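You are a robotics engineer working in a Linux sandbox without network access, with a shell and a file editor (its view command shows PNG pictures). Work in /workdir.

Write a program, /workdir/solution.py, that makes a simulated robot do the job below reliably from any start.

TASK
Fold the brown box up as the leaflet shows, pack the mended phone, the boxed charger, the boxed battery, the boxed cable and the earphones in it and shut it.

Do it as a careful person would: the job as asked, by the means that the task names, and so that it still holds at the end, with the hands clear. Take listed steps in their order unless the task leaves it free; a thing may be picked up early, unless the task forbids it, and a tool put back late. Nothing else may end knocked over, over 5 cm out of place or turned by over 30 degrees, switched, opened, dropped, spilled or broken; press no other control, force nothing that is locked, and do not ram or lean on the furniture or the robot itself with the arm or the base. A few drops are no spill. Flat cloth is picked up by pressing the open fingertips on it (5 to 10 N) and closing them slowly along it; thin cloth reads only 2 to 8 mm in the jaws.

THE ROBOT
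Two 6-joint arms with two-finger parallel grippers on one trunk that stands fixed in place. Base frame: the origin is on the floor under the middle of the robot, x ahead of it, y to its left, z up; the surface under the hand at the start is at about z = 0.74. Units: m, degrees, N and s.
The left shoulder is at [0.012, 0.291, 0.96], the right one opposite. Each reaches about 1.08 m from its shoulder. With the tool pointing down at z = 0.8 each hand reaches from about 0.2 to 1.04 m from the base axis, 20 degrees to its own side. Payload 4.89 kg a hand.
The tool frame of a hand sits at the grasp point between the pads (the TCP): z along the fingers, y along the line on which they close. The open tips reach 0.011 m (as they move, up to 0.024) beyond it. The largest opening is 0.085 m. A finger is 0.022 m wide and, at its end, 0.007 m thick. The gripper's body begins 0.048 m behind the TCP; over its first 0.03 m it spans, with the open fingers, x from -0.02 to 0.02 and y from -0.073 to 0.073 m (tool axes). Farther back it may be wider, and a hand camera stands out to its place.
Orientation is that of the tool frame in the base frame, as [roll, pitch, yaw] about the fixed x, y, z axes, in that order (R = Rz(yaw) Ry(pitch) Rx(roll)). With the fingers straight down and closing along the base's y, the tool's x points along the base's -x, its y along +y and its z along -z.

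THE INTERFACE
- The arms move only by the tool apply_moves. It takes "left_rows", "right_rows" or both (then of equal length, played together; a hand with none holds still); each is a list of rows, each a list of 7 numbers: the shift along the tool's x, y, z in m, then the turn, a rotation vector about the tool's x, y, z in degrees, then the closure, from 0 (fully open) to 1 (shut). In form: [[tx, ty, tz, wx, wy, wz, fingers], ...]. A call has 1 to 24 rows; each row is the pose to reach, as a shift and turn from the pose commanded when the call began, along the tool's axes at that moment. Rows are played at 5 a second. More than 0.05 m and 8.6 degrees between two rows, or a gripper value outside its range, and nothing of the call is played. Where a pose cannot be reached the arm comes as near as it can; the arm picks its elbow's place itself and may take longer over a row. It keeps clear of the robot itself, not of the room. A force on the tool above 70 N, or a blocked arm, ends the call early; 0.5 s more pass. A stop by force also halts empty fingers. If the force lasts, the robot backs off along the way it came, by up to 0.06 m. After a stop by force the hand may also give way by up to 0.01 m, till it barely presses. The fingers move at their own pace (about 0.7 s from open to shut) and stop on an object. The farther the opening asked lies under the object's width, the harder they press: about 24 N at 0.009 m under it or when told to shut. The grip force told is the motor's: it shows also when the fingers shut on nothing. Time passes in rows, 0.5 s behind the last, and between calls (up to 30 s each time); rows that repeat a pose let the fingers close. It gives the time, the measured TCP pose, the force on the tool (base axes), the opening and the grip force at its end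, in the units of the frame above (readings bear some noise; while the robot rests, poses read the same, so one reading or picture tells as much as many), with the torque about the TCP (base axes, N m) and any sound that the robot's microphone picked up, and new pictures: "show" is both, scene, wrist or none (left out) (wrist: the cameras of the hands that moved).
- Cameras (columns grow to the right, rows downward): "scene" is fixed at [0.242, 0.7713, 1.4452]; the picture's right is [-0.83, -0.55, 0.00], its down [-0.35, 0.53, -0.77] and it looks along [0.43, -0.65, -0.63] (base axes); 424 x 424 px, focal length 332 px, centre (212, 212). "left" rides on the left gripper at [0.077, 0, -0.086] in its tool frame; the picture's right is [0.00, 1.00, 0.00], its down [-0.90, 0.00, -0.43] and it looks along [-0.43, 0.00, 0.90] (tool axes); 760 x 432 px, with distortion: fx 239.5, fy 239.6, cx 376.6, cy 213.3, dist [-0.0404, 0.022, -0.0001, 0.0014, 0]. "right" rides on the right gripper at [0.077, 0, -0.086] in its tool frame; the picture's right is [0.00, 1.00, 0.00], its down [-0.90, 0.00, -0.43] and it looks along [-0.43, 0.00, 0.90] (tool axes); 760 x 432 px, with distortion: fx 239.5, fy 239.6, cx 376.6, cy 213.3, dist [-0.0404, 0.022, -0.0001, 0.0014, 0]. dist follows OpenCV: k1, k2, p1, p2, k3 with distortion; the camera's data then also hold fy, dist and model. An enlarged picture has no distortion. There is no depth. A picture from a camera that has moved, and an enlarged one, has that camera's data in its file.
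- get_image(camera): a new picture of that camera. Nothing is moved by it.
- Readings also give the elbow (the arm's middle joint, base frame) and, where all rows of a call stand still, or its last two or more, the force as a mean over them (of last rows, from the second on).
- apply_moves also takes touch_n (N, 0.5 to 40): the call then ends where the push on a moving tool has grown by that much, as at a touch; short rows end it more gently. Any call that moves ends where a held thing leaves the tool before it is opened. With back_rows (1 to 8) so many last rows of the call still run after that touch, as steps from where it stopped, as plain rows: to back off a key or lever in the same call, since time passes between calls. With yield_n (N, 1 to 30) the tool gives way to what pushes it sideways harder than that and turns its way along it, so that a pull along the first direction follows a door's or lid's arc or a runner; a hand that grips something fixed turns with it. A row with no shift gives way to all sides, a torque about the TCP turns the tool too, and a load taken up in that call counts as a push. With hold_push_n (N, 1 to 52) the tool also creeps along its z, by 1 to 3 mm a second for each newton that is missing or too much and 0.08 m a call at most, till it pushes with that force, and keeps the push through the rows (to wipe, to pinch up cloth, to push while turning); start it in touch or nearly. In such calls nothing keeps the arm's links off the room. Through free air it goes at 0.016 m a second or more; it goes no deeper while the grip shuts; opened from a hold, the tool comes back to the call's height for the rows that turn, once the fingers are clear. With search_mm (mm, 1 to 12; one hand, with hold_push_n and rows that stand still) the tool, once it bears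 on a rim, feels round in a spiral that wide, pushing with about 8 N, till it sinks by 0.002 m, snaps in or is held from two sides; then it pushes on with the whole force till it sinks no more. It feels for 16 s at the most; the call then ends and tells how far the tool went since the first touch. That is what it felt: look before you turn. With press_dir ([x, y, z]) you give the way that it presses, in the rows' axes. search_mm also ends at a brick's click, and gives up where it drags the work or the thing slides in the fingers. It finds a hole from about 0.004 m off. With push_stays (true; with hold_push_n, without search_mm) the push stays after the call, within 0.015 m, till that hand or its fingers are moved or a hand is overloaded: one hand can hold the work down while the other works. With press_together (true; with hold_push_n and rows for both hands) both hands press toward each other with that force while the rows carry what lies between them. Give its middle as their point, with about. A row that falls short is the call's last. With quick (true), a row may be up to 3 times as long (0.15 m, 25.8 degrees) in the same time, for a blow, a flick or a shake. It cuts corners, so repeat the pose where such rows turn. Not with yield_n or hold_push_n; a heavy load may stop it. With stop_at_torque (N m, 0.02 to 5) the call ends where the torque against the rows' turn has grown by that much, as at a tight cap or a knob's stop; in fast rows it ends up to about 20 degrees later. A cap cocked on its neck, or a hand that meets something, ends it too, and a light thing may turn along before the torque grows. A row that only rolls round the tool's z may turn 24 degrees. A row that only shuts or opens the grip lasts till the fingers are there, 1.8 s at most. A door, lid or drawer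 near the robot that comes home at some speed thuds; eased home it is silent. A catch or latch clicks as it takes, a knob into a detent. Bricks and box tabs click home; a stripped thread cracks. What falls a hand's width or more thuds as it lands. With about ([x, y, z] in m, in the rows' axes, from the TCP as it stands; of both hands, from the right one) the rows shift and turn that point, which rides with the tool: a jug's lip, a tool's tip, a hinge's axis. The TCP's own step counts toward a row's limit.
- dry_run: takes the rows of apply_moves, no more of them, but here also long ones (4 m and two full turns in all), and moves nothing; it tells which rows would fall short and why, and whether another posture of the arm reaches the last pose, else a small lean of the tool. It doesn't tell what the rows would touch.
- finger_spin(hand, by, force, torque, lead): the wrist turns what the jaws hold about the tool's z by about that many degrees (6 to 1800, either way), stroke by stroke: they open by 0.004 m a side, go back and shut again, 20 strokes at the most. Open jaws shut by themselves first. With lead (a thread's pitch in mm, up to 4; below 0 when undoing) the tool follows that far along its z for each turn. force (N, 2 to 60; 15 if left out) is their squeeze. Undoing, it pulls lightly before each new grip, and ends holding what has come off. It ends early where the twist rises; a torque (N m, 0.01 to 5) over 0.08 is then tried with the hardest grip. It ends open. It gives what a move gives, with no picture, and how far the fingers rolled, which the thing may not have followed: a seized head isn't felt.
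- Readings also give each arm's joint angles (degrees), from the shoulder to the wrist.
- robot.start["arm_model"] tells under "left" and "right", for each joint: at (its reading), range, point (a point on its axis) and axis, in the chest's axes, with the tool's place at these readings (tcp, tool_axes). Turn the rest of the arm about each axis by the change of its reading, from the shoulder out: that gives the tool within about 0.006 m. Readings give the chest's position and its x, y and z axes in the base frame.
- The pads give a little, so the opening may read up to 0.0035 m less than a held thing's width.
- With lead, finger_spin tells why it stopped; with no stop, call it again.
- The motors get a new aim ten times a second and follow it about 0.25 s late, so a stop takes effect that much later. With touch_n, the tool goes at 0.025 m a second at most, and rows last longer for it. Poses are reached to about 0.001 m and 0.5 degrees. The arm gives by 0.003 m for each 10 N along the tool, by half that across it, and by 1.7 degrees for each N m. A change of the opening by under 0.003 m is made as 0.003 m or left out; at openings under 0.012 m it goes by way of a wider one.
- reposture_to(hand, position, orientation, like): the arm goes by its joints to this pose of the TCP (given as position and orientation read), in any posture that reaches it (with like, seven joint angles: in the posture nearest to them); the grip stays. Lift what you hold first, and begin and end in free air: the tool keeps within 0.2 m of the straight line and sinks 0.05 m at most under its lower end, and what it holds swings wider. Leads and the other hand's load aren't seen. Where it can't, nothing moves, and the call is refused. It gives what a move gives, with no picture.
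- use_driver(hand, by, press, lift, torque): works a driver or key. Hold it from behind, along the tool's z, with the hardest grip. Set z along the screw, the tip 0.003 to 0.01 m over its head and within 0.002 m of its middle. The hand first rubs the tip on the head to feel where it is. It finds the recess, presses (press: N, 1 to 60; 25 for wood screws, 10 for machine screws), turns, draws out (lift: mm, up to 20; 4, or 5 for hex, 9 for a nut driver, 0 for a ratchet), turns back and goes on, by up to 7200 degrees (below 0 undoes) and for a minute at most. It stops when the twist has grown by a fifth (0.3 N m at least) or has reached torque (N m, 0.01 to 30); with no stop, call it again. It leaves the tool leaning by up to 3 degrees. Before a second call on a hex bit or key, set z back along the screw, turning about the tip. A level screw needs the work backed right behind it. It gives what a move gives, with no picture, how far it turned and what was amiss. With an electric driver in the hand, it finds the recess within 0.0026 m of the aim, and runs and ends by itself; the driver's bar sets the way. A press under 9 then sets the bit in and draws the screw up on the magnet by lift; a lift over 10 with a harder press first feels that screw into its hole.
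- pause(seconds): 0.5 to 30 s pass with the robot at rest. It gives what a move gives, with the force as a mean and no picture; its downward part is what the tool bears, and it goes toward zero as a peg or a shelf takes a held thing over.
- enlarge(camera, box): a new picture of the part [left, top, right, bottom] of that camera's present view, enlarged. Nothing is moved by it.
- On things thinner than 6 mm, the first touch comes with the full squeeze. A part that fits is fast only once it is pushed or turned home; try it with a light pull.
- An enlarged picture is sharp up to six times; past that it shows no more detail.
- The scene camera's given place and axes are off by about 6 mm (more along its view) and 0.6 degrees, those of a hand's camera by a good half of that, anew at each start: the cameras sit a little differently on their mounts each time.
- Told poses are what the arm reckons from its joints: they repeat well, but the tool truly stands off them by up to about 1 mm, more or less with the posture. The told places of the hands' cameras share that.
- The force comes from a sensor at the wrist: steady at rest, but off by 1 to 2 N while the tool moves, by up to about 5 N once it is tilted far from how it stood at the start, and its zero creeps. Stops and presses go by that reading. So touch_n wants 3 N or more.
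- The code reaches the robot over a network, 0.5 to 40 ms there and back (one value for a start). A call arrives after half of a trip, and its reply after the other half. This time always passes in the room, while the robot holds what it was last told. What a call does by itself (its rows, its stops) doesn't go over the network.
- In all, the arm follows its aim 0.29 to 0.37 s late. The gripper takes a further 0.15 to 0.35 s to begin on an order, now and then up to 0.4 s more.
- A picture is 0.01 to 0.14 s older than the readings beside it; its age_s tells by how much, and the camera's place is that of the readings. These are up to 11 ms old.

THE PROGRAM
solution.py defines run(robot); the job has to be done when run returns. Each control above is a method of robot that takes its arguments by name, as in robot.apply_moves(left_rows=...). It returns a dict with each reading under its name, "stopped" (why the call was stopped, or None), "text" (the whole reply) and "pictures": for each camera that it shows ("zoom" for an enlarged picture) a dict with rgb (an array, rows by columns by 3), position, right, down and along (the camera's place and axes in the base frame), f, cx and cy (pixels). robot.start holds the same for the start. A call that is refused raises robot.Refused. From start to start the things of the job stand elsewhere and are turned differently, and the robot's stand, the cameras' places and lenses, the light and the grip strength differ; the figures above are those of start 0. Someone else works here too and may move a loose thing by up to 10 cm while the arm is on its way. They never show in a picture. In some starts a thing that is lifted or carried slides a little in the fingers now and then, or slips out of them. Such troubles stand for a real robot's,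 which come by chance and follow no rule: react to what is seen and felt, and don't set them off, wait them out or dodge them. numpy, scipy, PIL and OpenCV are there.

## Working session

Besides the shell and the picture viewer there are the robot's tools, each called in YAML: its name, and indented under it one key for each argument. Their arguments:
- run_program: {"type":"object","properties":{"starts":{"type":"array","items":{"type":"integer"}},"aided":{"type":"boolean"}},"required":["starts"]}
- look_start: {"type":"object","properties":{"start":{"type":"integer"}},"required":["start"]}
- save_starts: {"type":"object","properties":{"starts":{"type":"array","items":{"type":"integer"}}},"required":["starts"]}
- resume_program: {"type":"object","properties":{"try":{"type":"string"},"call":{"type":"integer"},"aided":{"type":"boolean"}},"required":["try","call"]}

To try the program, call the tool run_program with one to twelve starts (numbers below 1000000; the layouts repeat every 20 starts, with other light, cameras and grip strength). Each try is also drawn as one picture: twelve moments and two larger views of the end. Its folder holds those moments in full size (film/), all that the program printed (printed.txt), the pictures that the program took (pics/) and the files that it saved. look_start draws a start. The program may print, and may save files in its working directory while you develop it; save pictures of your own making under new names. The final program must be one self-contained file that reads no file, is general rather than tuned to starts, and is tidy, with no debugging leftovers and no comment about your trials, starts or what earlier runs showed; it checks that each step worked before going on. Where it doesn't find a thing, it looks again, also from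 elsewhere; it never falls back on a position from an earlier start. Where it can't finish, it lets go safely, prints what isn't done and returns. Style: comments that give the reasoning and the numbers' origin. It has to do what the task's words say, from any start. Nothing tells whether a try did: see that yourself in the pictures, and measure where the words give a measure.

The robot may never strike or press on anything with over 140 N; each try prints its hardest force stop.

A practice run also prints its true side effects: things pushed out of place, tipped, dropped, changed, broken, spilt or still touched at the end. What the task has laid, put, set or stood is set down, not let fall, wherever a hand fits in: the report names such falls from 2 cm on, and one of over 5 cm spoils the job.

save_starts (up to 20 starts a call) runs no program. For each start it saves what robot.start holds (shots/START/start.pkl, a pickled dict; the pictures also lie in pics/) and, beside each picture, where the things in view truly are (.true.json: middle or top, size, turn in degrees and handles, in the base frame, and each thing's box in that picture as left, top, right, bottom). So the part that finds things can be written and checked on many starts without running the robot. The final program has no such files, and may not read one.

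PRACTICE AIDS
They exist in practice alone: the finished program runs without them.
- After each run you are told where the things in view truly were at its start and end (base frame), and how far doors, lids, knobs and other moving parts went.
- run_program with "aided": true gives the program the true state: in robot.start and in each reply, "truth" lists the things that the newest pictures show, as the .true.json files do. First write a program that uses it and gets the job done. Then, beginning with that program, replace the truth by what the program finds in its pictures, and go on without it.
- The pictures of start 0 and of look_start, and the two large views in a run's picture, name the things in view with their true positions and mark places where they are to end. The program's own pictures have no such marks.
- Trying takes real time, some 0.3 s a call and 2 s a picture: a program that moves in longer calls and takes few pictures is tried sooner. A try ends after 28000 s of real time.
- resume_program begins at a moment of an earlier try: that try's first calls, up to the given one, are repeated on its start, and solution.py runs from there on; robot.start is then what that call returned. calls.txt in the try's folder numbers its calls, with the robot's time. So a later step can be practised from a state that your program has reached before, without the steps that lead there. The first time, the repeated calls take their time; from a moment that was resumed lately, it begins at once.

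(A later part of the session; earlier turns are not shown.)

```bash
cd /workdir && cat src/c_card.py src/d_view.py
```

```text
# ---------------------------------------------------------------------------------------------- the box

CARD = 3.0      # thickness; the creases lie at half of it
Panel = namedtuple('Panel', 'parent hinge out outline')


def named(side, part):
    return ('left ' if side > 0 else 'right ') + part


def die_cut():
    """The flat blank, measured from overhead pictures: each panel's crease, way out and outline."""
    def across(*half):
        return list(half) + [(u, -v) for u, v in reversed(half)]

    panels = {
        'base': (None, (0, 0), X, across((-81.5, 111.5), (81.5, 111.5))),
        'front wall': ('base', (-81.5, 0), -X, across((-81.5, 112), (-126.5, 112))),
        'wall top': ('front wall', (-126.5, 0), -X, across((-126.5, 109), (-133.3, 109))),
        'inner wall': ('wall top', (-133.3, 0), -X, across(
            (-133.3, 108.5), (-177.5, 106), (-177.5, 78), (-180.5, 76), (-180.5, 48), (-177.5, 46))),
        'back wall': ('base', (81.5, 0), X, across((81.5, 111.5), (126.8, 111.5))),
        'lid': ('back wall', (126.8, 0), X, across((126.8, 107), (280.3, 107))),
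        'flap': ('lid', (280.3, 0), X, across((280.3, 101), (317, 90))),
    }
    for s in (1, -1):
        for part, parent, hinge, out, outline in (
                ('side', 'base', (0, 111.5), s * Y, [(-79.7, 111.5), (-79.7, 156.7), (79.7, 156.7), (79.7, 111.5)]),
                ('front ear', named(s, 'side'), (-78.2, 0), -X,
                 [(-78.2, 114), (-137.3, 114), (-137.3, 145), (-116, 155), (-78.2, 155)]),
                ('back ear', named(s, 'side'), (78.2, 0), X,
                 [(78.2, 114), (130.3, 114), (130.3, 145), (111, 155), (78.2, 155)]),
                ('wing', 'lid', (0, 107), s * Y,
                 [(131, 107), (134, 115), (141, 123), (156, 134), (173, 143), (259, 143), (273.5, 107)])):
            panels[named(s, part)] = (parent, (hinge[0], s * hinge[1]), out, [(u, s * v) for u, v in outline])
    return {name: Panel(parent, np.array([*hinge, CARD / 2]), out, np.array(outline, float))
            for name, (parent, hinge, out, outline) in panels.items()}


PANELS = die_cut()


def rim_samples():
    """Points every 6 mm round each panel: the panel's index, the point and the way along the rim."""
    rows = []
    for index, panel in enumerate(PANELS.values()):
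        for a, b in zip(panel.outline, np.roll(panel.outline, -1, 0)):
            count = int(np.linalg.norm(b - a) // 6)
            rows += [[index, *(a + (b - a) * (k + 0.5) / count), 0, *unit(b - a), 0] for k in range(count)]
    rows = np.array(rows)
    return rows[:, 0].astype(int), rows[:, 1:4], rows[:, 4:]


RIM_PANEL, RIM_POINT, RIM_WAY = rim_samples()


class Box(dict):
    """Where the box is ('x', 'y', 'yaw') and how far each crease is folded (by the panel's name)."""

    @classmethod
    def flat(cls, x, y, yaw):
        return cls({'x': x, 'y': y, 'yaw': yaw, **dict.fromkeys(PANELS, 0.0)})

    def but(self, changes):
        return Box({**self, **changes})

    @property
    def axes(self):
        return turn(Z, self['yaw'])

    def world(self, points):
        return np.array([self['x'], self['y'], TABLE]) + np.asarray(points) @ self.axes.T / 1000

    def local(self, points):
        return (points - self.world([0, 0, 0])) @ self.axes * 1000

    def frames(self):
        """For each panel the rotation and shift that take it from the flat blank into the box's frame."""
        frames = {None: (np.eye(3), np.zeros(3))}
        for name, panel in PANELS.items():
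            R, t = frames[panel.parent]
            bend = turn([panel.out[1], -panel.out[0], 0], self[name])
            frames[name] = (R @ bend, t + R @ (panel.hinge - bend @ panel.hinge))
        del frames[None]
        return frames

    def place(self, panels, points):
        """Points of the flat blank, each on the panel of that index, in the base frame."""
        R, t = (np.array(part)[panels] for part in zip(*self.frames().values()))
        return self.world(np.einsum('nij,nj->ni', R, points) + t)

    def rim(self):
        return self.place(RIM_PANEL, RIM_POINT + Z * CARD / 2)

    def slabs(self):
        """Each panel's outline on its outer face, its middle plane and its inner face, in the base frame."""
        origin, axes = self.world([0, 0, 0]), self.axes / 1000
        return [origin + (panel.outline @ R[:, :2].T + t + np.outer([0, CARD / 2, CARD], R[:, 2])[:, None]) @ axes.T
                for panel, (R, t) in zip(PANELS.values(), self.frames().values())]

    def pose(self, point, R, w=0.0, pad=None):
        """The pose that puts the fingertips at a point of the box's frame, with the tool's axes R in it.

        With pad, a direction, it is the tip of the pad of the finger on that side that goes there.
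        """
        side = 0 if pad is None else np.sign(R[:, 1] @ pad)
        return Pose(self.world(point - R @ [0, side * w / 2, tip_length(w)]), self.axes @ R, w)


def moved(a, b):
    """How far the corners of the base lie apart in two findings of the box."""
    corners = [[u, v, 0] for u in (-82, 82) for v in (-112, 112)]
    return np.linalg.norm(a.world(corners) - b.world(corners), axis=1).max()


# ---------------------------------------------------------------------------------------------- seeing the box

class View:
    """A picture freed of lens distortion, with its camera's place."""

    def __init__(self, picture, camera, mounts):
        self.camera, self.mounts = camera, mounts
        self.K = np.array([[picture['f'], 0, picture['cx'] - 0.5],
                           [0, picture.get('fy', picture['f']), picture['cy'] - 0.5], [0, 0, 1]])
        lens = np.array([0] * 5 if picture.get('dist') is None else picture['dist'], float)
        self.rgb = cv2.undistort(np.ascontiguousarray(picture['rgb']), self.K, lens)
        border = cv2.undistort(np.full(self.rgb.shape[:2], 255, np.uint8), self.K, lens) < 255
        self.told = (np.array(picture['position']),
                     np.array([picture['right'], picture['down'], picture['along']]).T)
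        # Card is told from the bench by log(red / blue), which shade and exposure leave alone.
        smooth = cv2.GaussianBlur(self.rgb.astype(np.float32), (0, 0), 0.7) + 6
        self.brown = np.log(smooth[..., 0] / smooth[..., 2])
        self.light = smooth.mean(-1)
        self.hidden = cv2.dilate(border.astype(np.uint8), np.ones((5, 5), np.uint8))
        if camera != 'scene':
            # The own fingers are the dark grey patch that comes in from the bottom of the picture.
            dark = (self.light < 0.42 * np.percentile(self.light, 75)) & (self.brown < 0.35)
            dark[:235] = False
            patches = ndimage.label(dark)[0]
            own = np.isin(patches, patches[-12:-4][patches[-12:-4] > 0])
            self.hidden |= cv2.dilate(own.astype(np.uint8), np.ones((13, 13), np.uint8))

    @property
    def place(self):
        """The camera's position and axes, with the error of its mount (shift, then turn) taken out."""
        position, axes = self.told
        error = self.mounts[self.camera]
        return position + axes @ error[:3], axes @ cv2.Rodrigues(np.radians(error[3:]))[0]

    def project(self, points):
        position, axes = self.place
        d = (points - position) @ axes @ self.K.T
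        return d[..., :2] / np.maximum(d[..., 2:], 0.01)

    def rays(self, pixels):
        return unit(np.c_[pixels, np.ones(len(pixels))] @ np.linalg.inv(self.K).T @ self.place[1].T)

    def hide(self, balls, radii):
        """Leave out what lies behind these balls."""
        position, axes = self.place
        for ball, radius in zip(balls, radii):
            way = unit(ball - position)
            if way @ axes[:, 2] > 0.25:
                a = unit(np.cross(way, axes[:, 0]))
                ring = [ball + 1.15 * radius * (a * h[0] + np.cross(way, a) * h[1])
                        for h in map(heading, range(0, 360, 30))]
                fill(self.hidden, self.project(np.array(ring)))

    def read(self, image, pixels):
        """The image's values at these pixels; NaN outside the picture and where it is hidden."""
        flat = pixels.reshape(-1, 2)[:, ::-1].T
        values = ndimage.map_coordinates(image, flat, order=1, cval=np.nan)
        values[ndimage.map_coordinates(self.hidden, flat, order=0, cval=1) > 0] = np.nan
        return values.reshape(pixels.shape[:-1])

    def from_above(self, image, grid, z=TABLE):
        """The image as it lies on a level plane; NaN where that is not seen."""
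        pixels = self.project(grid.points(z)).astype(np.float32)
        values = cv2.remap(image.astype(np.float32), pixels, None, cv2.INTER_LINEAR)
        values[cv2.remap(self.hidden, pixels, None, cv2.INTER_NEAREST, borderValue=1) > 0] = np.nan
        return values

    def card(self, box=None):
        """Per pixel 1 for card, -1 for anything else and 0 for hidden.

        Card reads 0.34 browner than the bench, and the floor lies half way between. Once the box is found
        it gives the card's own reading; before that the bench has to, though the bluer wall may mislead.
        """
        seen = self.hidden == 0
        inside = seen & (silhouette(box, self.project, seen.shape) > 0) if box else np.zeros_like(seen)
        if inside.sum() > 2000:
            level = np.percentile(self.brown[inside], 40) - 0.11
        else:
            level = np.percentile(self.brown[seen & (self.light > np.median(self.light))], 25) + 0.27
        return np.clip((self.brown - level) / 0.06, -1, 1) * seen


class Grid:
    """A square map of the bench round a middle point: columns along x, rows along y."""

    def __init__(self, middle, reach, cell):
        self.cell, self.size = cell, 2 * int(reach / cell) + 1
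        self.corner = np.array(middle[:2]) - cell * (self.size // 2)

    def points(self, z=TABLE):
        x, y = np.meshgrid(*(self.corner[:, None] + self.cell * np.arange(self.size)))
        return np.dstack([x, y, np.full_like(x, z)])

    def cells(self, points):
        return (points[..., :2] - self.corner) / self.cell

    def read(self, image, points):
        return ndimage.map_coordinates(image, self.cells(points).T[::-1], order=1, mode='nearest').T


def fill(image, polygon, value=1):
    cv2.fillPoly(image, [np.round(np.clip(polygon, -9000, 9000) * 8).astype(np.int32)], value, shift=3)


def silhouette(box, project, shape):
    mask = np.zeros(shape, np.uint8)
    slabs = box.slabs()
    for faces in np.split(project(np.concatenate(slabs, 1)), np.cumsum([slab.shape[1] for slab in slabs])[:-1], 1):
        for face in faces:
            fill(mask, face)
    return mask


def outline_points(view, box):
    """The rim samples that lie on the box's silhouette: panel, point, pixel and outward normal."""
    mask = silhouette(box, view.project, view.light.shape).astype(np.float32)
    outer, inner, ahead = (view.project(box.place(RIM_PANEL, RIM_POINT + shift))
                           for shift in (0, Z * CARD, RIM_WAY))
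    normal = unit((ahead - outer)[:, ::-1] * [1, -1] + 1e-9)
    reach = abs(((inner - outer) * normal).sum(1, keepdims=True)) / 2 + 2
    one, two = (view.read(mask, (outer + inner) / 2 + k * reach * normal) for k in (1, -1))
    normal *= np.where(one < two, 1, -1)[:, None]
    top = ((inner - outer) * normal).sum(1, keepdims=True) > 0
    pixel = np.where(top, inner, outer)
    keep = (abs(one - two) > 0.9) & (view.read(mask, pixel + 5 * normal) < 0.1)
    return RIM_PANEL[keep], (RIM_POINT + top * Z * CARD)[keep], pixel[keep], normal[keep]


def find_edges(view, pixel, normal, reach):
    """Along each normal, the offset in pixels of the best step from card to not card; NaN if there is none."""
    offsets = np.arange(-reach - 2, reach + 2.1, 0.5)
    line = pixel[:, None] + offsets[:, None] * normal[:, None]
    along = normal[:, None, ::-1] * [1, -1]
    profile = np.mean([view.read(view.brown, line + k * along) for k in (-1.5, 0, 1.5)], 0)
    step = np.nan_to_num(profile[:, :-6] - profile[:, 6:])
    offsets = offsets[3:-3]
    best = np.argmax((np.minimum(step, 0.35) + 0.1 * step) * (1 - 0.3 * abs(offsets) / reach), 1)
    weight = np.maximum(step - 0.5 * step[np.arange(len(step)), best][:, None], 0) + 1e-9
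    weight *= abs(offsets - offsets[best][:, None]) <= 2
    return np.where(step[np.arange(len(step)), best] > 0.17, weight @ offsets / weight.sum(1), np.nan)


POSE_DOUBT = {'x': 0.02, 'y': 0.02, 'yaw': 5.0}
MOUNT_DOUBT = [0.004] * 3 + [0.4] * 3   # the cameras' stated errors, m and degrees


def fit_box(views, box, creases=(), calibrate=False, reaches=(12, 7, 4, 2.5, 2)):
    """Move the box, the named creases and, if asked, the camera mounts until the silhouette fits its edges.

    Returns the box and the share of the silhouette in view that lies on an edge.
    """
    keys = list(POSE_DOUBT) + list(creases)
    cameras = sorted({view.camera for view in views}) if calibrate else []
    mounts = views[0].mounts
    doubt = np.array(list(POSE_DOUBT.values()) + [8.0] * len(creases) + MOUNT_DOUBT * len(cameras))
    prior = np.array([box[key] for key in keys] + [0.0] * 6 * len(cameras))
    values = np.concatenate([prior[:len(keys)]] + [mounts[camera] for camera in cameras])

    def unpack(values):
        mounts.update(zip(cameras, values[len(keys):].reshape(-1, 6)))
        return box.but(dict(zip(keys, values)))

    def misses(values):
        guess = unpack(values)
        return np.concatenate([((view.project(guess.place(panels, points)) - target) * normal).sum(1)
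                               for view, panels, points, target, normal in matches])

    for reach in reaches:
        matches, sought = [], 0
        for view in views:
            panels, points, pixel, normal = outline_points(view, unpack(values))
            offset = find_edges(view, pixel, normal, reach)
            found = np.isfinite(offset)
            sought += len(offset)
            matches.append((view, panels[found], points[found],
                            (pixel + offset[:, None] * normal)[found], normal[found]))
        miss = misses(values)
        if len(miss) < 30:
            return box, 0.0
        slope = np.array([(misses(values + step) - miss) * 100 for step in np.diag(doubt / 100)]).T
        change = np.zeros(len(values))
        for scale in np.geomspace(reach, max(reach / 3, 0.6), 6):
            # Neighbouring samples err alike, so each counts as a quarter of an independent one.
            weight = 0.25 / (1 + ((miss + slope @ change) / scale) ** 2)
            change = -np.linalg.solve(slope.T * weight @ slope + np.eye(len(values)),
                                      slope.T * weight @ miss + (values - prior) / doubt)
        values = values + change * doubt
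    return unpack(values), (abs(misses(values)) < 1.2).sum() / sought


def search_box(views, box, reach, yaws):
    """The likeliest places of the box within reach (m) of where it is thought to be, by its silhouette."""
    grid, patch = Grid(box.world([0, 0, 0]), reach + 0.4, 0.004), Grid(box.world([0, 0, 0]), 0.4, 0.004)
    maps = [np.nan_to_num(view.from_above(view.card(), grid)) for view in views]
    found = []
    for yaw in yaws:
        score = 0
        for view, seen in zip(views, maps):
            eye = view.place[0]
            inside = silhouette(box.but({'yaw': yaw}), lambda p: patch.cells(
                eye + (p - eye) * (TABLE - eye[2]) / (p[..., 2:] - eye[2])), (patch.size, patch.size))
            around = cv2.dilate(inside, np.ones((15, 15), np.uint8))
            score = score + cv2.matchTemplate(seen, 2.0 * inside.astype(np.float32) - around, cv2.TM_CCORR)
        _, best, _, cell = cv2.minMaxLoc(score)
        x, y = grid.corner + grid.cell * (np.array(cell) + patch.size // 2)
        found.append((best, box.but({'x': x, 'y': y, 'yaw': wrap(yaw)})))
    found.sort(key=lambda entry: -entry[0])
    distinct = []
    for _, guess in found:
        if all(abs(wrap(guess['yaw'] - other['yaw'])) > 20 for other in distinct):
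            distinct.append(guess)
    return distinct[:3]


def read_creases(views, box, creases, starts):
    """The crease angles whose silhouette covers most card and least else, tried one by one from each start.

    An ear that is folded in stands on card and adds nothing to the silhouette; it is known by the dark flutes
    of its cut edge. Where the pictures do not tell, the box's present angles stand.
    """
    ears = np.isin(RIM_PANEL, [k for k, name in enumerate(PANELS) if name in creases and 'ear' in name])
    tops = ears & (abs(RIM_POINT[:, 1]) > 144) & (abs(RIM_POINT[:, 0]) > 86)
    cues = []
    for view in views:
        card = view.card(box).astype(np.float32)
        dark = 1 - view.light / cv2.morphologyEx(view.light, cv2.MORPH_CLOSE, np.ones((7, 7), np.uint8))
        flutes = cv2.GaussianBlur(np.clip(dark - 0.07, 0, 0.25), (0, 0), 1.3)
        cues.append((view, card, flutes * (cv2.dilate(card, np.ones((5, 5), np.uint8)) > 0)))

    def score(guess):
        edges = guess.place(RIM_PANEL[tops], RIM_POINT[tops] + Z * CARD / 2)
        total = -3 * sum(min(abs(guess[name] - box[name]), 20) for name in creases)
        for view, card, flutes in cues:
            total += cv2.sumElems(card * silhouette(guess, view.project, card.shape))[0]
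            total += 400 * np.nansum(view.read(flutes, view.project(edges)))
        return total

    found = []
    for start in starts:
        guess = box.but(start)
        for name in creases:
            angles = [guess[name], *(range(-60, 115, 3) if 'ear' in name else range(0, 115, 5))]
            guess = max((guess.but({name: angle}) for angle in angles), key=score)
        found.append(guess)
    return max(found, key=score)
```

```bash
cd /workdir && cat src/e_room.py src/g_rig.py
```

```text
# ---------------------------------------------------------------------------------------------- seeing the room

MAT = np.array([0.218, 0.278])   # the mat that the things lie on, m
MAT_TOP = TABLE + 0.006


def tall_points(first, second):
    """Points of whatever stands well above the bench (leaflet, tools), from two views that differ by a shift."""
    grey = [cv2.normalize(np.log(view.light), None, 0, 255, cv2.NORM_MINMAX, cv2.CV_8U) for view in (first, second)]
    a = cv2.goodFeaturesToTrack(grey[0], 900, 0.01, 5, mask=1 - cv2.dilate(first.hidden, np.ones((9, 9), np.uint8)))
    if a is None:
        return np.zeros((0, 3))
    eyes = first.place[0], second.place[0]
    guess = second.project(eyes[0] + 0.5 * first.rays(a[:, 0])).astype(np.float32)[:, None]
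    flow = dict(winSize=(15, 15), maxLevel=3, flags=cv2.OPTFLOW_USE_INITIAL_FLOW)
    b, there, _ = cv2.calcOpticalFlowPyrLK(grey[0], grey[1], a, guess.copy(), **flow)
    again, back, _ = cv2.calcOpticalFlowPyrLK(grey[1], grey[0], b, b - guess + a, **flow)
    a, b = a[:, 0], b[:, 0]
    one, two = first.rays(a), second.rays(b)
    normal = np.cross(one, two)
    depth = (np.cross(eyes[1] - eyes[0], two) * normal).sum(1) / ((normal ** 2).sum(1) + 1e-12)
    points = eyes[0] + depth[:, None] * one
    keep = ((there & back)[:, 0] > 0) & (np.linalg.norm(again[:, 0] - a, axis=1) < 0.5)
    keep &= np.linalg.norm(second.project(points) - b, axis=1) < 0.7
    keep &= np.isfinite(second.read(second.light, b)) & (depth > 0.2) & (depth < 0.9)
    return points[keep & (points[:, 2] > TABLE + 0.045)]


class Bench:
    """The room as far as it is known before the first look round: a bare bench."""

    def gap(self, balls, clutter=True):
        """For each pose's hull the narrowest gap to the room."""
        return (balls[..., 2] - TABLE - Arm.RADII)[..., Arm.ALL_BUT_TIPS].min(-1)


class Room(Bench):
    """The bench's front edge, the wall at its end, the mat and all that stands about."""

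    def __init__(self, views, pairs, box):
        self.grid = grid = Grid(box.world([60, 0, 0]), 0.95, 0.004)
        self.spots = grid.points()
        light = np.array([view.from_above(np.log(view.light), grid) for view in views])
        self.front = self.find_front(light, box)
        depth = self.depth(self.spots)
        bench = (depth > 0.015) & (depth < 0.72)
        far = np.linalg.norm(self.spots - box.world([68, 0, 0]), axis=-1)

        def common(layers, percentile):
            """What most views see in each cell, each taken against its own reading of the bare bench."""
            near = [layer[bench & (far < 0.6) & np.isfinite(layer)] for layer in layers]
            return self.agreed(np.array([layer - np.percentile(values, percentile)
                                         for layer, values in zip(layers, near) if len(values)]), 0.5)

        light = common(light, 50)
        brown = common([view.from_above(view.brown, grid) for view in views], 30)
        self.mat = self.find_mat((light < -0.6) & bench)
        self.wall = self.find_wall(light, brown, bench, box)

        # Flat clutter: the mat, and beyond the blank whatever is brown (the tools' leather tray).
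        clutter = cv2.morphologyEx(((brown > 0.25) & bench & (far > 0.4)).astype(np.uint8),
                                   cv2.MORPH_OPEN, np.ones((5, 5), np.uint8))
        fill(clutter, grid.cells(self.mat))
        self.free = (ndimage.distance_transform_edt(1 - clutter) - ndimage.distance_transform_edt(clutter)) * grid.cell

        points = np.vstack([tall_points(*pair) for pair in pairs])
        points = points[(self.depth(points) > 0) & (points @ self.wall[0] > self.wall[1] + 0.05)]
        if len(points):
            points = points[cKDTree(points).query_ball_point(points, 0.05, return_length=True) >= 4]
        # What is seen up there stands on something, and may go on above the picture: the leaflet is 0.35 m high.
        tops = np.where(points[:, 2] > TABLE + 0.12, TABLE + 0.36, points[:, 2] + 0.02)
        self.tall = cKDTree([[x, y, z] for (x, y, _), top in zip(points, tops) for z in np.arange(TABLE, top, 0.03)]
                            + [[0, 0, -1]])

    @staticmethod
    def agreed(layers, share):
        """Per cell the value that this share of the views that see it stay under."""
        rank = (share * np.maximum(np.isfinite(layers).sum(0) - 1, 0)).astype(int)
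        return np.nan_to_num(np.take_along_axis(np.sort(layers, 0), rank[None], 0)[0])

    def find_front(self, light, box):
        """The normal and offset of the line with the most edge along it that passes between robot and blank."""
        # Only edges that lie in the bench's plane fall on the same cell from every viewpoint.
        slopes = np.array([np.gradient(cv2.GaussianBlur(layer, (7, 7), 1.2))[::-1] for layer in light])
        edge = np.minimum(self.agreed(np.hypot(slopes[:, 0], slopes[:, 1]), 0.25) / 0.04, 1)
        blank = cv2.dilate(silhouette(box, self.grid.cells, edge.shape), np.ones((7, 7), np.uint8))
        use = (edge > 0.125) & (np.isfinite(light).sum(0) >= 2) & (blank == 0)
        across = unit(np.nansum(np.clip(slopes, -0.05, 0.05), 0)[:, use].T + 1e-9)
        offsets = np.arange(1000) * self.grid.cell - 2
        lines = []
        for normal in map(heading, np.arange(-75, 75.1, 0.5)):
            bins = np.round((self.spots[use] @ normal + 2) / self.grid.cell).astype(int)
            votes = ndimage.gaussian_filter1d(np.bincount(bins, (across @ normal[:2]) ** 8 * edge[use], 1000), 1)
            behind = box.world([0, 0, 0]) @ normal - offsets
            votes = (votes - ndimage.median_filter(votes, 21)) * ((offsets > 0.15) & (behind > 0.04) & (behind < 0.45))
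            lines.append((votes.max(), normal, offsets[votes.argmax()]))
        return max(lines, key=lambda line: line[0])[1:]

    def find_wall(self, light, brown, bench, box):
        """The wall stands square to the front edge beyond the mat. Its foot is a dark line, and it is bluer."""
        normal = np.cross(Z, self.front[0])
        normal *= np.sign(normal @ (box.world([0, 0, 0]) - self.mat.mean(0)))
        first = (self.mat @ normal).min() + 0.016
        bins = np.round((first - self.spots @ normal) / self.grid.cell).astype(int) * bench
        light, brown = (np.array([np.median(layer[bins == k]) if (bins == k).any() else 0 for k in range(1, 100)])
                        for layer in (light, brown))
        k = np.arange(6, 93)
        score = np.minimum(light[k - 6], light[k + 6]) - light[k] + 2 * (brown[k - 2] - brown[k + 2])
        return normal, first - (k[score.argmax()] + 1) * self.grid.cell

    def find_mat(self, dark):
        """The corners of the mat: the dark rectangle on the bench."""
        patch = Grid([0, 0], 0.22, self.grid.cell)
        found = []
        for angle in range(0, 180, 2):
            corners = np.array([[-1, -1, 0], [1, -1, 0], [1, 1, 0], [-1, 1, 0]]) * [*MAT / 2, 0] @ turn(Z, angle).T
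            shape = np.zeros((patch.size, patch.size), np.float32)
            fill(shape, patch.cells(corners * 1.2), -1)
            fill(shape, patch.cells(corners))
            _, score, _, cell = cv2.minMaxLoc(cv2.matchTemplate(dark.astype(np.float32), shape, cv2.TM_CCORR))
            found.append((score, corners + self.spots[cell[1] + patch.size // 2, cell[0] + patch.size // 2]))
        return max(found, key=lambda entry: entry[0])[1]

    def depth(self, points):
        """How far points lie in from the bench's front edge."""
        return points @ self.front[0] - self.front[1]

    def upright_gap(self, points):
        """The way to the wall or to anything tall. The wall is found to 1 cm; a sheet's margins bear no marks."""
        tall = self.tall.query(points, distance_upper_bound=0.2)[0]
        return np.minimum(points @ self.wall[0] - self.wall[1] - 0.008, np.minimum(tall, 0.2) - 0.03)

    def clutter_gap(self, points):
        """The way to the flat clutter, taken to be 3 cm high all over for the things that lie on it."""
        beside, above = self.grid.read(self.free, points), points[..., 2] - TABLE - 0.03
        return np.where(above > 0, np.hypot(np.maximum(beside, 0), above), beside)

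    def gap(self, balls, clutter=True):
        gap = self.upright_gap(balls)
        if clutter:
            gap = np.minimum(gap, self.clutter_gap(balls))
        return np.minimum((gap - Arm.RADII).min(-1), super().gap(balls))

    def box_gap(self, box):
        """By how much the box lies clear of everything, with the base wholly on the bench."""
        rim = box.rim()[::2]
        base = box.world([[u, v, 0] for u in (-83, 83) for v in (-113, 113)])
        return min(self.upright_gap(rim).min(), self.grid.read(self.free, rim).min(), self.depth(base).min() - 0.01)


# ---------------------------------------------------------------------------------------------- moving

class Rig:
    """The robot's two hands, driven by poses in the base frame."""

    def __init__(self, robot):
        self.robot, self.readings = robot, dict(robot.start)
        self.arms = {hand: Arm(robot.start, hand) for hand in HANDS}
        self.mounts = {camera: np.zeros(6) for camera in HANDS + ('scene',)}
        self.at = {hand: self.measured(hand) for hand in HANDS}   # the poses last commanded
        self.adrift = set()    # hands whose command has crept in a push, by an amount that is not told
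        self.sounds = ''

    def note(self, reply):
        self.readings.update(reply)
        self.sounds += str(reply.get('heard') or '')
        return reply

    def measured(self, hand):
        R = Rotation.from_euler('xyz', self.readings[hand + '_orientation'], degrees=True).as_matrix()
        return Pose(np.array(self.readings[hand + '_position']), R, min(self.width(hand), OPEN))

    def width(self, hand):
        return 1000 * self.readings[hand + '_grip_width']

    def force(self, hand):
        return np.array(self.readings[hand + '_ft_force'])

    def balls(self, hand):
        return self.arms[hand].hull([self.at[hand]])[0][0]

    def view(self, camera, picture=None):
        if picture is None:
            picture = self.note(self.robot.get_image(camera=camera))['pictures'][camera]
        view = View(picture, camera, self.mounts)
        for hand in HANDS:
            shown = Arm.LINKS if hand == camera else slice(None)
            view.hide(self.balls(hand)[shown], Arm.RADII[shown])
        return view

    def wait(self, seconds):
        self.note(self.robot.pause(seconds=seconds))

    def play(self, paths, step=0.04, rest=0, **options):
        """Take each hand through its poses, by at most step (m) a row, then stand for rest rows.

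        Returns why the robot stopped early, or None.
        """
        rows = {hand: [self.at[hand]] for hand in paths}
        for goals in zip(*paths.values()):
            legs = [(rows[hand][-1], goal) for hand, goal in zip(paths, goals)]
            count = int(np.ceil(max(max(np.linalg.norm(b.p - a.p) / step, angle_between(a.R, b.R) / 8, 1)
                                    for a, b in legs) - 1e-6))
            for hand, (a, b) in zip(paths, legs):
                spin = Rotation.from_matrix(a.R.T @ b.R).as_rotvec()
                rows[hand] += [Pose(a.p + (b.p - a.p) * k, a.R @ cv2.Rodrigues(spin * k)[0], b.w)
                               for k in np.arange(1, count + 1) / count]
        rows = {hand: poses[1:] + poses[-1:] * rest for hand, poses in rows.items()}
        for first in range(0, len(next(iter(rows.values()))), 24):
            batch = {hand: poses[first:first + 24] for hand, poses in rows.items()}
            stopped = self.note(self.robot.apply_moves(
                **{hand + '_rows': [self.row(hand, pose) for pose in poses] for hand, poses in batch.items()},
                **options))['stopped']
            for hand, poses in batch.items():
                goal, now, force = poses[-1], self.measured(hand), self.force(hand)
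                if 'hold_push_n' in options:
                    # The command lies deeper than the tool by the arm's give: 0.3 mm/N along it, 0.2 across.
                    goal = goal._replace(p=now.p - now.R @ ([2e-4, 2e-4, 3e-4] * (force @ now.R)))
                    self.adrift.add(hand)
                elif stopped or (hand in self.adrift and rest and np.linalg.norm(force) < 4):
                    goal = now._replace(w=goal.w)
                    self.adrift.discard(hand)
                elif hand not in self.adrift and np.linalg.norm(now.p - goal.p) > 0.006 + 0.0004 * np.linalg.norm(force):
                    goal, stopped = now._replace(w=goal.w), 'the arm fell short of its pose'
                self.at[hand] = goal
            if stopped:
                return stopped
        return None

    def row(self, hand, pose):
        p, R, _ = self.at[hand]
        spin = np.degrees(Rotation.from_matrix(R.T @ pose.R).as_rotvec())
        return [float(value) for value in (*((pose.p - p) @ R), *spin, 1 - pose.w / OPEN)]

    def move(self, hand, *poses, **options):
        """A move that nothing is expected to stop."""
        stopped = self.play({hand: poses}, **options)
        if stopped:
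            raise Failed(f'the {hand} hand was stopped: {stopped}')

    def touch(self, hand, pose, newtons=3, step=0.002):
        """Go slowly toward a pose; tells whether something was touched on the way."""
        return self.play({hand: [pose]}, step, touch_n=newtons) is not None

    def push(self, hand, way, newtons, rows=6):
        """Creep along a direction of the base frame until the tool pushes that hard, and keep pushing."""
        self.play({hand: [self.at[hand]]}, rest=rows, hold_push_n=newtons, push_stays=True,
                  press_dir=[float(value) for value in way @ self.at[hand].R])

    def squeeze(self, hand, pose, **options):
        """A move with card between the jaws. Card that gives way reads as lost, so such a stop is gone past."""
        for _ in range(4):
            stopped = self.play({hand: [pose]}, **options)
            if not stopped:
                return
            if 'held thing' not in stopped:
                raise Failed(f'the {hand} hand was stopped: {stopped}')

    def grip(self, hand, w):
        self.squeeze(hand, self.at[hand]._replace(w=w), rest=3)


def aimed(eye, target, side):
    """The open hand with its camera at eye, on the given level side of the tool, looking at the target.

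    The target shows 12 degrees above the middle of the picture, clear of the fingers.
    """
    sight = unit(target - eye)
    y = unit(np.cross(sight, side))
    z = turn(y, 13) @ sight
    R = np.array([np.cross(y, z), y, z]).T
    return Pose(eye - R @ CAMERA, R, OPEN)
```

```bash
cd /workdir && cat src/h_steps.py
```

```text
# ---------------------------------------------------------------------------------------------- the leaflet's steps
#
# The creases spring back to about 0.6 of the angle that they were held at for some seconds, so every panel is
# bent well past its place. The blank weighs little and slides at a newton or two, so while one hand works, the
# other pins it to the bench with a fingertip.

IN_TRAY = [(u, v) for u in (-35, 0, 35) for v in (-70, -40, 40, 70)]
ON_LID = [(u, v) for u in (160, 200, 235) for v in (-70, -40, 40, 70)]


class Step:
    """One move of the leaflet, laid out in the box's frame so that either hand can make it."""
    spots = IN_TRAY        # where the other hand may pin the box
    eye, focus = (0, 0, 270), (0, 0, 0)   # from where and at which point the result is looked at
    variants = ()          # ways to hold the tool for it
    creases = ()           # the creases that it works on
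    result = {}            # the crease angles to expect afterwards
    mishaps = ()           # and those of a step left half done

    def keys(self, box, variant):
        """Poses that span the room that the working hand needs; the first is where it begins."""
        raise NotImplementedError

    def supported(self, box, room):
        return True

    def do(self, job, hand, variant):
        raise NotImplementedError

    def done(self, box):
        raise NotImplementedError


class Fold(Step):
    """Raise a flat panel by its cut edge and bend it over.

    No finger gets under card that lies on the bench. The rubber pad of an open finger is pressed against the
    edge instead, and lifts it by friction. The crease keeps about 19 degrees of that, enough for the pad to come
    in again lower down and push the panel over from behind.
    """
    first_rest = 19.0

    def __init__(self, panel, length, places, preload, peak, seconds, rest, least, spots, also=()):
        self.name, self.panel, self.length, self.lever = panel, panel, length, length
        self.preload, self.peak, self.seconds, self.least, self.spots = preload, peak, seconds, least, spots
        self.out = PANELS[panel].out
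        self.variants = [(np.array([*place, 0.0]), lean(self.out, 3) @ upright(flip * self.out))
                         for place in places for flip in (1, -1)]
        if spots is ON_LID:
            self.eye, self.focus = (170, 0, 270), (200, 0, 0)
        self.creases, self.result = [panel, *also], {panel: rest, **dict(also)}
        self.high = 0.62 * length   # the pad's tip stays this low, so that the panel's edge stays on the pad

    def pad(self, box, variant, d, z):
        """The outer finger's pad tip, d mm out from the crease and z mm over the bench."""
        crease, R = variant
        return box.pose(crease + self.out * d + Z * z, R, OPEN, pad=self.out)

    def finish(self):
        """Where the pad goes on from upright, and its way back, as (d, z)."""
        L = self.length
        if self.peak > 150:
            return [(-0.44 * L, self.high), (-0.73 * L, 0.86 * self.high), (-0.78 * L, 0.2 * L)], [
                (-0.67 * L, 0.67 * L), (28, 0.7 * L), (28, 75)]
        a = np.radians(self.peak)
        return [((self.high - 1.5) / np.tan(a) + 1.5 / np.sin(a), self.high)], [(28, 0.7 * L), (28, 75)]

    def keys(self, box, variant):
        L, (over, back) = self.length, self.finish()
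        return [self.pad(box, variant, d, z)
                for d, z in [(L + 9, 75), (L + 9, 1), (L / 3, self.high), over[-1], back[0]]]

    def supported(self, box, room):
        """The finger needs the bench under it where it comes down beside the edge."""
        return room.depth(box.world(self.variants[0][0] + self.out * (self.length + 10))) > 0.015

    def lift(self, job, hand, variant):
        rig, box, L = job.rig, job.box, self.length
        out = box.axes @ self.out
        rig.move(hand, self.pad(box, variant, L + 6, 12))
        if not rig.touch(hand, self.pad(box, variant, L + 6, -6)):
            raise Failed(f'found no bench beside the {self.panel}')
        free = rig.force(hand)
        for rows in (11, 5, 5):
            rig.push(hand, -out, self.preload, rows)
            if (rig.force(hand) - free) @ out > 0.75 * self.preload:
                break
        if abs((rig.measured(hand).p - self.pad(box, variant, L - 3, 0).p) @ out) > 0.008:
            raise Failed(f'the edge of the {self.panel} was not where it was seen')
        # Hands and fingers give by 0.35 mm/N, so a circle that much inside the edge's own keeps the preload.
        start, radius = rig.at[hand], self.lever - 0.35 * self.preload
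        arc = [start._replace(p=start.p + (Z * (radius * np.sin(a) + 1.5 * (1 - np.cos(a)))
                                           - out * (radius * (1 - np.cos(a)) + 1.5 * np.sin(a))) / 1000)
               for a in np.radians(np.linspace(0, 48, 21)[1:])]
        rig.move(hand, *arc)
        rig.move(hand, self.pad(box, variant, L + 9, 0.7 * self.lever), step=0.008, rest=1)

    def bend(self, job, hand, variant):
        rig, box, L = job.rig, job.box, self.length
        angle, shift = box[self.panel], 0.0
        if angle < 9:
            self.lift(job, hand, variant)
            angle = self.first_rest
        low = max(3.5, min(L * np.sin(np.radians(angle)) - 14, self.high - 8))
        rig.move(hand, self.pad(box, variant, L + 9, low), rest=2)
        free = rig.force(hand)
        if angle < 25:
            # A panel this flat is stiff against a level push, so a touch tells just where its edge is.
            if not rig.touch(hand, self.pad(box, variant, L - 16, low)):
                job.box = box.but({self.panel: 0.0})
                raise Failed(f'the {self.panel} did not come up')
            edge = self.pad(box, variant, L * np.cos(np.radians(angle)) + 0.4, low)
            shift = np.clip(1000 * (rig.measured(hand).p - edge.p) @ box.axes @ self.out, -5, 2)
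            print('   shift', 1000 * (rig.measured(hand).p - edge.p) @ box.axes @ self.out)
        way = []
        for a in np.radians(np.arange(min(angle, 80), 81, 6)):
            z = low + L * (np.sin(a) - np.sin(np.radians(angle))) - 3 * np.sin(a)
            way.append((L * np.cos(a) + 1.5 * np.sin(a) - 1.5, np.clip(z, low, self.high)))
        over, back = self.finish()
        rig.move(hand, *[self.pad(box, variant, d + shift, z) for d, z in way + over], step=0.008, rest=1)
        rig.wait(self.seconds)
        held = np.linalg.norm(rig.force(hand) - free)
        print('   held', held)
        rig.move(hand, *[self.pad(box, variant, d + shift, z) for d, z in back], step=0.012)
        # A crease bent that far pushes back with 4 N or more.
        if held < 2:
            raise Failed(f'the {self.panel} slipped off the finger')

    def do(self, job, hand, variant):
        self.bend(job, hand, variant)
        job.box = job.box.but(self.result)

    def done(self, box):
        return box[self.panel] >= self.least


class Ears(Step):
    """Sweep a side's two ears in with a shut fingertip, then set the side upright again."""

    def __init__(self, side):
        self.name, self.side = named(side, 'ears'), side
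        self.ears = {named(side, 'front ear'): -1, named(side, 'back ear'): 1}
        self.variants = [upright(jaws) for jaws in (X, -X, Y, -Y)]
        self.result = {named(side, 'side'): 89.0, **dict.fromkeys(self.ears, 86.0)}
        self.creases = list(self.result)

    def behind(self, box, R, end, angle, z):
        """The fingertip (22 by 14 mm) against the back of an ear; near its crease at last, to fit in the corner."""
        a = np.radians(angle)
        along = np.array([end * np.cos(a), -self.side * np.sin(a), 0])
        back = np.array([end * np.sin(a), self.side * np.cos(a), 0])
        return box.pose([end * 78.2, self.side * 111.5, z] + along * np.interp(angle, [30, 110], [44, 28])
                        + back * (1.5 + 11 * abs(back @ R[:, 0]) + 7 * abs(back @ R[:, 1])), R)

    def keys(self, box, R):
        return [self.behind(box, R, end, angle, z) for end in (-1, 1)
                for angle, z in ((-60, 70), (-60, 8), (30, 8), (148, 8))]

    def do(self, job, hand, R):
        rig, box = job.rig, job.box
        for ear, end in self.ears.items():
            if box[ear] < 75:
                first = max(min(box[ear], 40) - 24, -70)
                rig.move(hand, self.behind(box, R, end, first, 70), self.behind(box, R, end, first, 52))
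                if rig.touch(hand, self.behind(box, R, end, first, 8), 5, 0.005):
                    raise Failed(f'the finger came down on the {ear}')
                # The finger climbs as it goes, which lifts the ear's corner over the crease and the slot.
                sweep = [self.behind(box, R, end, angle, np.interp(angle, [35, 110], [8, 14]))
                         for angle in np.linspace(first, 148, 17)[1:]]
                if rig.play({hand: sweep}, rest=2, touch_n=8):
                    raise Failed(f'the {ear} caught on something')
                rig.wait(6)
                rig.move(hand, *[self.behind(box, R, end, angle, 14) for angle in np.linspace(148, 60, 6)[1:]],
                         self.behind(box, R, end, 60, 70))
                job.box = job.box.but({ear: self.result[ear]})
        # The ears' lower edges stop the side on the base just past upright.
        thick = 11 * abs(R[1, 0]) + 7 * abs(R[1, 1])
        above, beside, against = (box.pose([0, self.side * (v + thick), z], R) for v, z in ((129, 70), (129, 25), (108, 25)))
        rig.move(hand, above, beside)
        rig.touch(hand, against)
        rig.move(hand, beside, above)

    def done(self, box):
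        return all(box[ear] >= 75 for ear in self.ears)


class FrontWall(Fold):
    """Raise the front wall against the ears. Let go, it leans out again with its upper part upright."""
    first_rest = 13.0

    def __init__(self):
        super().__init__('front wall', 96, [(-81.5, v) for v in (0, -20, 20)], 16, 170, 5, 52.0, 40, IN_TRAY,
                         also={'wall top': 41.0, 'inner wall': 2.0})
        # Under the preload it is the two creases of the wall top that give, so the edge is lifted about them.
        self.high, self.lever = 82, 50

    def finish(self):
        """The wall stops upright against the sides; going on over it creases the wall top."""
        return ([(-8, 85), (-16, 85), (-22, 82), (-28, 76), (-32, 68), (-36, 58), (-36, 48)],
                [(-30, 100), (70, 105)])


class Roll(Step):
    """Roll the wall top and the inner wall over the ears, and press the tabs into their slots.

    Rubber does not slide on card, so the inner fingertip stays on one spot of the inner wall and goes where the
    creases take that spot. The outer finger comes down outside the front wall and backs it.
    """
    name, focus = 'inner wall', (-50, 0, 20)
    creases = ['front wall', 'wall top', 'inner wall']
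    variants = [(v, upright(flip * X)) for v in (0, -20, 20) for flip in (1, -1)]
    result = {**dict.fromkeys(creases, 90.0), **{named(s, part): 90.0 for s in (1, -1) for part in ('side', 'front ear')}}
    mishaps = [dict(zip(creases, (47.0, 55.0, 40.0)))]

    def finger(self, box, variant, angles, off=0):
        """The inner fingertip, which is 7 mm thick, off mm from a spot near the inner wall's edge."""
        v, R = variant
        bend, shift = box.but(dict(zip(self.creases, angles))).frames()['inner wall']
        down, slope = np.interp(sum(angles), [195, 240], [38, 41]), np.interp(sum(angles), [195, 240], [0, 12])
        spot = bend @ [-133.3 - down, v, -off] + shift - X * np.interp(bend[0, 2], [-0.15, 0.15], [0, 7])
        w = spot[0] + 83 + 35 * np.tan(np.radians(slope)) if sum(angles) > 200 and angles[0] > 85 else 50.0
        return box.pose(spot, lean(X, slope) @ R, w, pad=X)

    @staticmethod
    def astride(box, variant, w, slope):
        """The jaws, w mm apart, told to shut to the finished wall's 9 mm and bearing 3 mm on the inner wall."""
        v, R = variant
        return box.pose([w - 86 - 35 * np.tan(np.radians(slope)), v, 8], lean(X, slope) @ R, w, pad=X)._replace(w=9.0)

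    def keys(self, box, variant):
        first = self.finger(box, variant, [box[name] for name in self.creases], 16)
        return [raised(first, 0.03), first, self.astride(box, variant, 35, 12), self.astride(box, variant, 10, 0)]

    def tuck(self, rig, hand, box, variant):
        first = np.array([box[name] for name in self.creases])
        up = np.array([90, min(first[1] + 11, 96), first[2] + 2])
        level = np.array([90, 96, first[2] + 10])
        rig.move(hand, self.finger(box, variant, first, 16))
        rig.move(hand, *[self.finger(box, variant, angles) for angles in
                         [first, *np.linspace(first, up, 7)[1:], *np.linspace(up, level, 7)[1:]]], step=0.005, rest=1)
        for angle in (25, 42, 58):
            if angle > level[2] or angle == 58:
                rig.squeeze(hand, self.finger(box, variant, (90, 96, angle)), step=0.003, rest=2)
        # Here the tabs meet the base, and wedge unless the inner wall rises as they slide on to their slots.
        # With the hand leaning inward, the closing finger rises too and takes the wall along.
        for slope in (12, 10, 8, 6, 4, 2, 1, 1):
            rig.squeeze(hand, self.astride(box, variant, rig.width(hand), np.clip(rig.width(hand) - 9, 1, slope)),
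                        step=0.002, rest=3)
            if rig.width(hand) < 10.5:
                break
        w = rig.width(hand)
        rig.squeeze(hand, box.pose([-78, variant[0], 12], variant[1], max(30, w + 12)), rest=3)
        rig.move(hand, raised(rig.at[hand], 0.06))
        if w > 13:
            raise Failed('the tabs stuck short of their slots')

    def do(self, job, hand, variant):
        rig, box = job.rig, job.box
        rig.sounds = ''
        self.tuck(rig, hand, box, variant)
        job.box = box.but(self.result)
        for v, newtons in ((variant[0], 23), (30, 38), (-30, 38)):
            over = box.pose([-78, v, 62], variant[1])
            rig.squeeze(hand, over, rest=3)
            if not rig.touch(hand, raised(over, -0.02), 5, 0.003):
                raise Failed('the wall top was not under the finger')
            rig.push(hand, -Z, newtons, 9)
            rig.move(hand, raised(over, 0.02), rest=1)
            if rig.sounds.count('click') >= 2:
                break

    def done(self, box):
        return box['front wall'] > 83 and box['wall top'] + box['inner wall'] > 160


def on_lid(back_wall, lid, along, inward):
    """A point `along` mm out from the lid's crease and `inward` mm off its middle plane, at these crease angles."""
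    a = np.radians([back_wall, back_wall + lid, back_wall + lid + 90])
    return [81.5, 0, CARD / 2] + np.array([np.cos(a), 0 * a, np.sin(a)]) @ [45.3, along, inward]


class BackWall(Step):
    """Stand the back wall up, by a wing. It sinks back half way, which leaves the tray open for packing."""
    name, eye, focus = 'back wall', (0, 0, 320), (60, 0, 30)
    variants = [(side, flip) for side in (-1, 1) for flip in (1, -1)]
    creases, result = ['back wall'], {'back wall': 42.0}

    def pinch(self, box, variant, angle, w, back=0, lid=3):
        """The jaws on the wing; the tool pitches with the lid but lags it, to keep the hand high over the tray."""
        side, flip = variant
        slope = np.clip(90 - box[named(side, 'wing')], -10, 28)
        R = turn(Y, -angle - lid) @ lean(side * Y, slope) @ turn(Y, 5 + 20 * angle / 90) @ upright(flip * Y)
        a = np.radians(slope)
        point = on_lid(angle, lid, 70, 34 * np.cos(a)) + side * Y * (107 + 34 * np.sin(a)) - R[:, 2] * back
        return Pose(box.world(point), box.axes @ R, w)

    def keys(self, box, variant):
        first = box['back wall']
        return [self.pinch(box, variant, *key)
                for key in ((first, 32, 70, 0), (first, 32, 0, 0), (45, 0), (87, 0), (48, 32, 70, 0))]

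    def do(self, job, hand, variant):
        rig, box, first = job.rig, job.box, job.box['back wall']
        rig.move(hand, self.pinch(box, variant, first, 32, 40, 0))
        if rig.touch(hand, self.pinch(box, variant, first, 32, 0, 0), 5, 0.005):
            raise Failed('the fingers met the wing on their way round it')
        rig.grip(hand, 0)
        if rig.width(hand) < 0.8:
            raise Failed('the fingers missed the wing')
        # The lid leads by 3 degrees, so that it is the back wall's crease that gives and not the lid's.
        rig.move(hand, *[self.pinch(box, variant, angle, 0) for angle in np.linspace(first, 87, 16)[1:]])
        rig.wait(7)
        rig.move(hand, *[self.pinch(box, variant, angle, 0, lid=0) for angle in np.linspace(87, 48, 8)[1:]])
        rig.grip(hand, 32)
        rig.move(hand, self.pinch(box, variant, 48, 32, 70, 0))
        job.box = box.but(self.result)

    def done(self, box):
        return box['back wall'] > 30


class Shut(Step):
    """Both hands press the wings in and carry the lid over by them; then a fingertip presses it home.

    The box has no catch. The wings, which were bent only so far that they still spring outward, hold the lid
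    down by rubbing on the sides; for that very reason both have to be held in until they are inside.
    """
    name, spots, eye, focus = 'lid', None, (0, 170, 270), (0, 0, 40)
    variants = [(side, one, two) for side in (1, -1) for one in (1, -1) for two in (1, -1)]
    creases = ['back wall', 'lid', 'left wing', 'right wing']
    result = {'back wall': 90.0, 'lid': 90.5, 'flap': 92.0,
              **{named(s, part): 90.0 for s in (1, -1) for part in ('wing', 'back ear')}}
    mishaps = [{**result, 'lid': 68.0}]

    @staticmethod
    def both(box, variant, back_wall, lid, v, up=0):
        """The rear corner of each hand's outer pad on its wing, v mm from the box's middle, hands leaning out."""
        side, *flips = variant
        return {hand: box.pose(on_lid(back_wall, lid, 118, 14) + [-11, s * v, up],
                               lean(s * Y, 40) @ upright(flip * Y), OPEN, pad=s * Y)
                for hand, s, flip in zip(HANDS, (side, -side), flips)}

    def keys(self, box, variant):
        first = box['back wall'], box['lid']
        return [self.both(box, variant, *key) for key in (
            (*first, 145, 80), (*first, 145), (*first, 104), (90, 0, 104), (90, 70, 104), (90, 70, 150, 60))]

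    def carry(self, job, variant):
        rig, box = job.rig, job.box
        first = box['back wall'], box['lid']

        def go(keys, step, **options):
            poses = [self.both(box, variant, *key) for key in keys]
            stopped = rig.play({hand: [pair[hand] for pair in poses] for hand in HANDS}, step, **options)
            if stopped:
                raise Failed(f'the lid could not be carried over: {stopped}')

        go([(*first, 145, 30)], 0.04)
        go([(*first, 145)], 0.005, touch_n=5)
        go([(*first, 104)], 0.005, rest=1)
        if box['back wall'] < 85:
            go([(angle, 0, 104) for angle in np.linspace(first[0], 90, 8)[1:]], 0.01)
        go([(90, angle, 104) for angle in np.linspace(max(first[1], 0), 70, 17)[1:]], 0.01, rest=2)
        go([(90, 70, 125)], 0.005, rest=1)
        go([(90, 70, 150, 60)], 0.04)

    @staticmethod
    def press(box, R, lid):
        return box.pose(on_lid(90, lid, 125, -CARD / 2), R)

    def done(self, box):
        return box['lid'] > 87 and box['back wall'] > 85


def leaflet():
    """The steps up to packing, stage by stage; within a stage the order is free.

    Edge preloads are about the least at which the pad does not slip: more for a shorter lever.
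    """
    # The sides must rest a little short of upright, or their ears scrape over the base and catch in its slots.
    sides = [Fold(named(s, 'side'), 45, [(u, s * 111.5) for u in (0, -35, 35)], 13, 170, 2.3, 88.0, 80, IN_TRAY,
                  also={named(s, 'front ear'): -39.0, named(s, 'back ear'): -39.0}) for s in (-1, 1)]
    wings = [Fold(named(s, 'wing'), 35, [(u, s * 107) for u in (212, 192, 232)], 14, 112, 7, 58.0, 48, ON_LID)
             for s in (-1, 1)]
    # The flap must rest 7 degrees past square, or it lands on the front wall instead of passing inside it.
    flap = Fold('flap', 36.7, [(280.3, v) for v in (0, -25, 25, -55, 55)], 16, 170, 14, 101.0, 98.5, ON_LID)
    return [sides, [Ears(1), Ears(-1)], [FrontWall()], [Roll()], wings + [flap], [BackWall()]]
```

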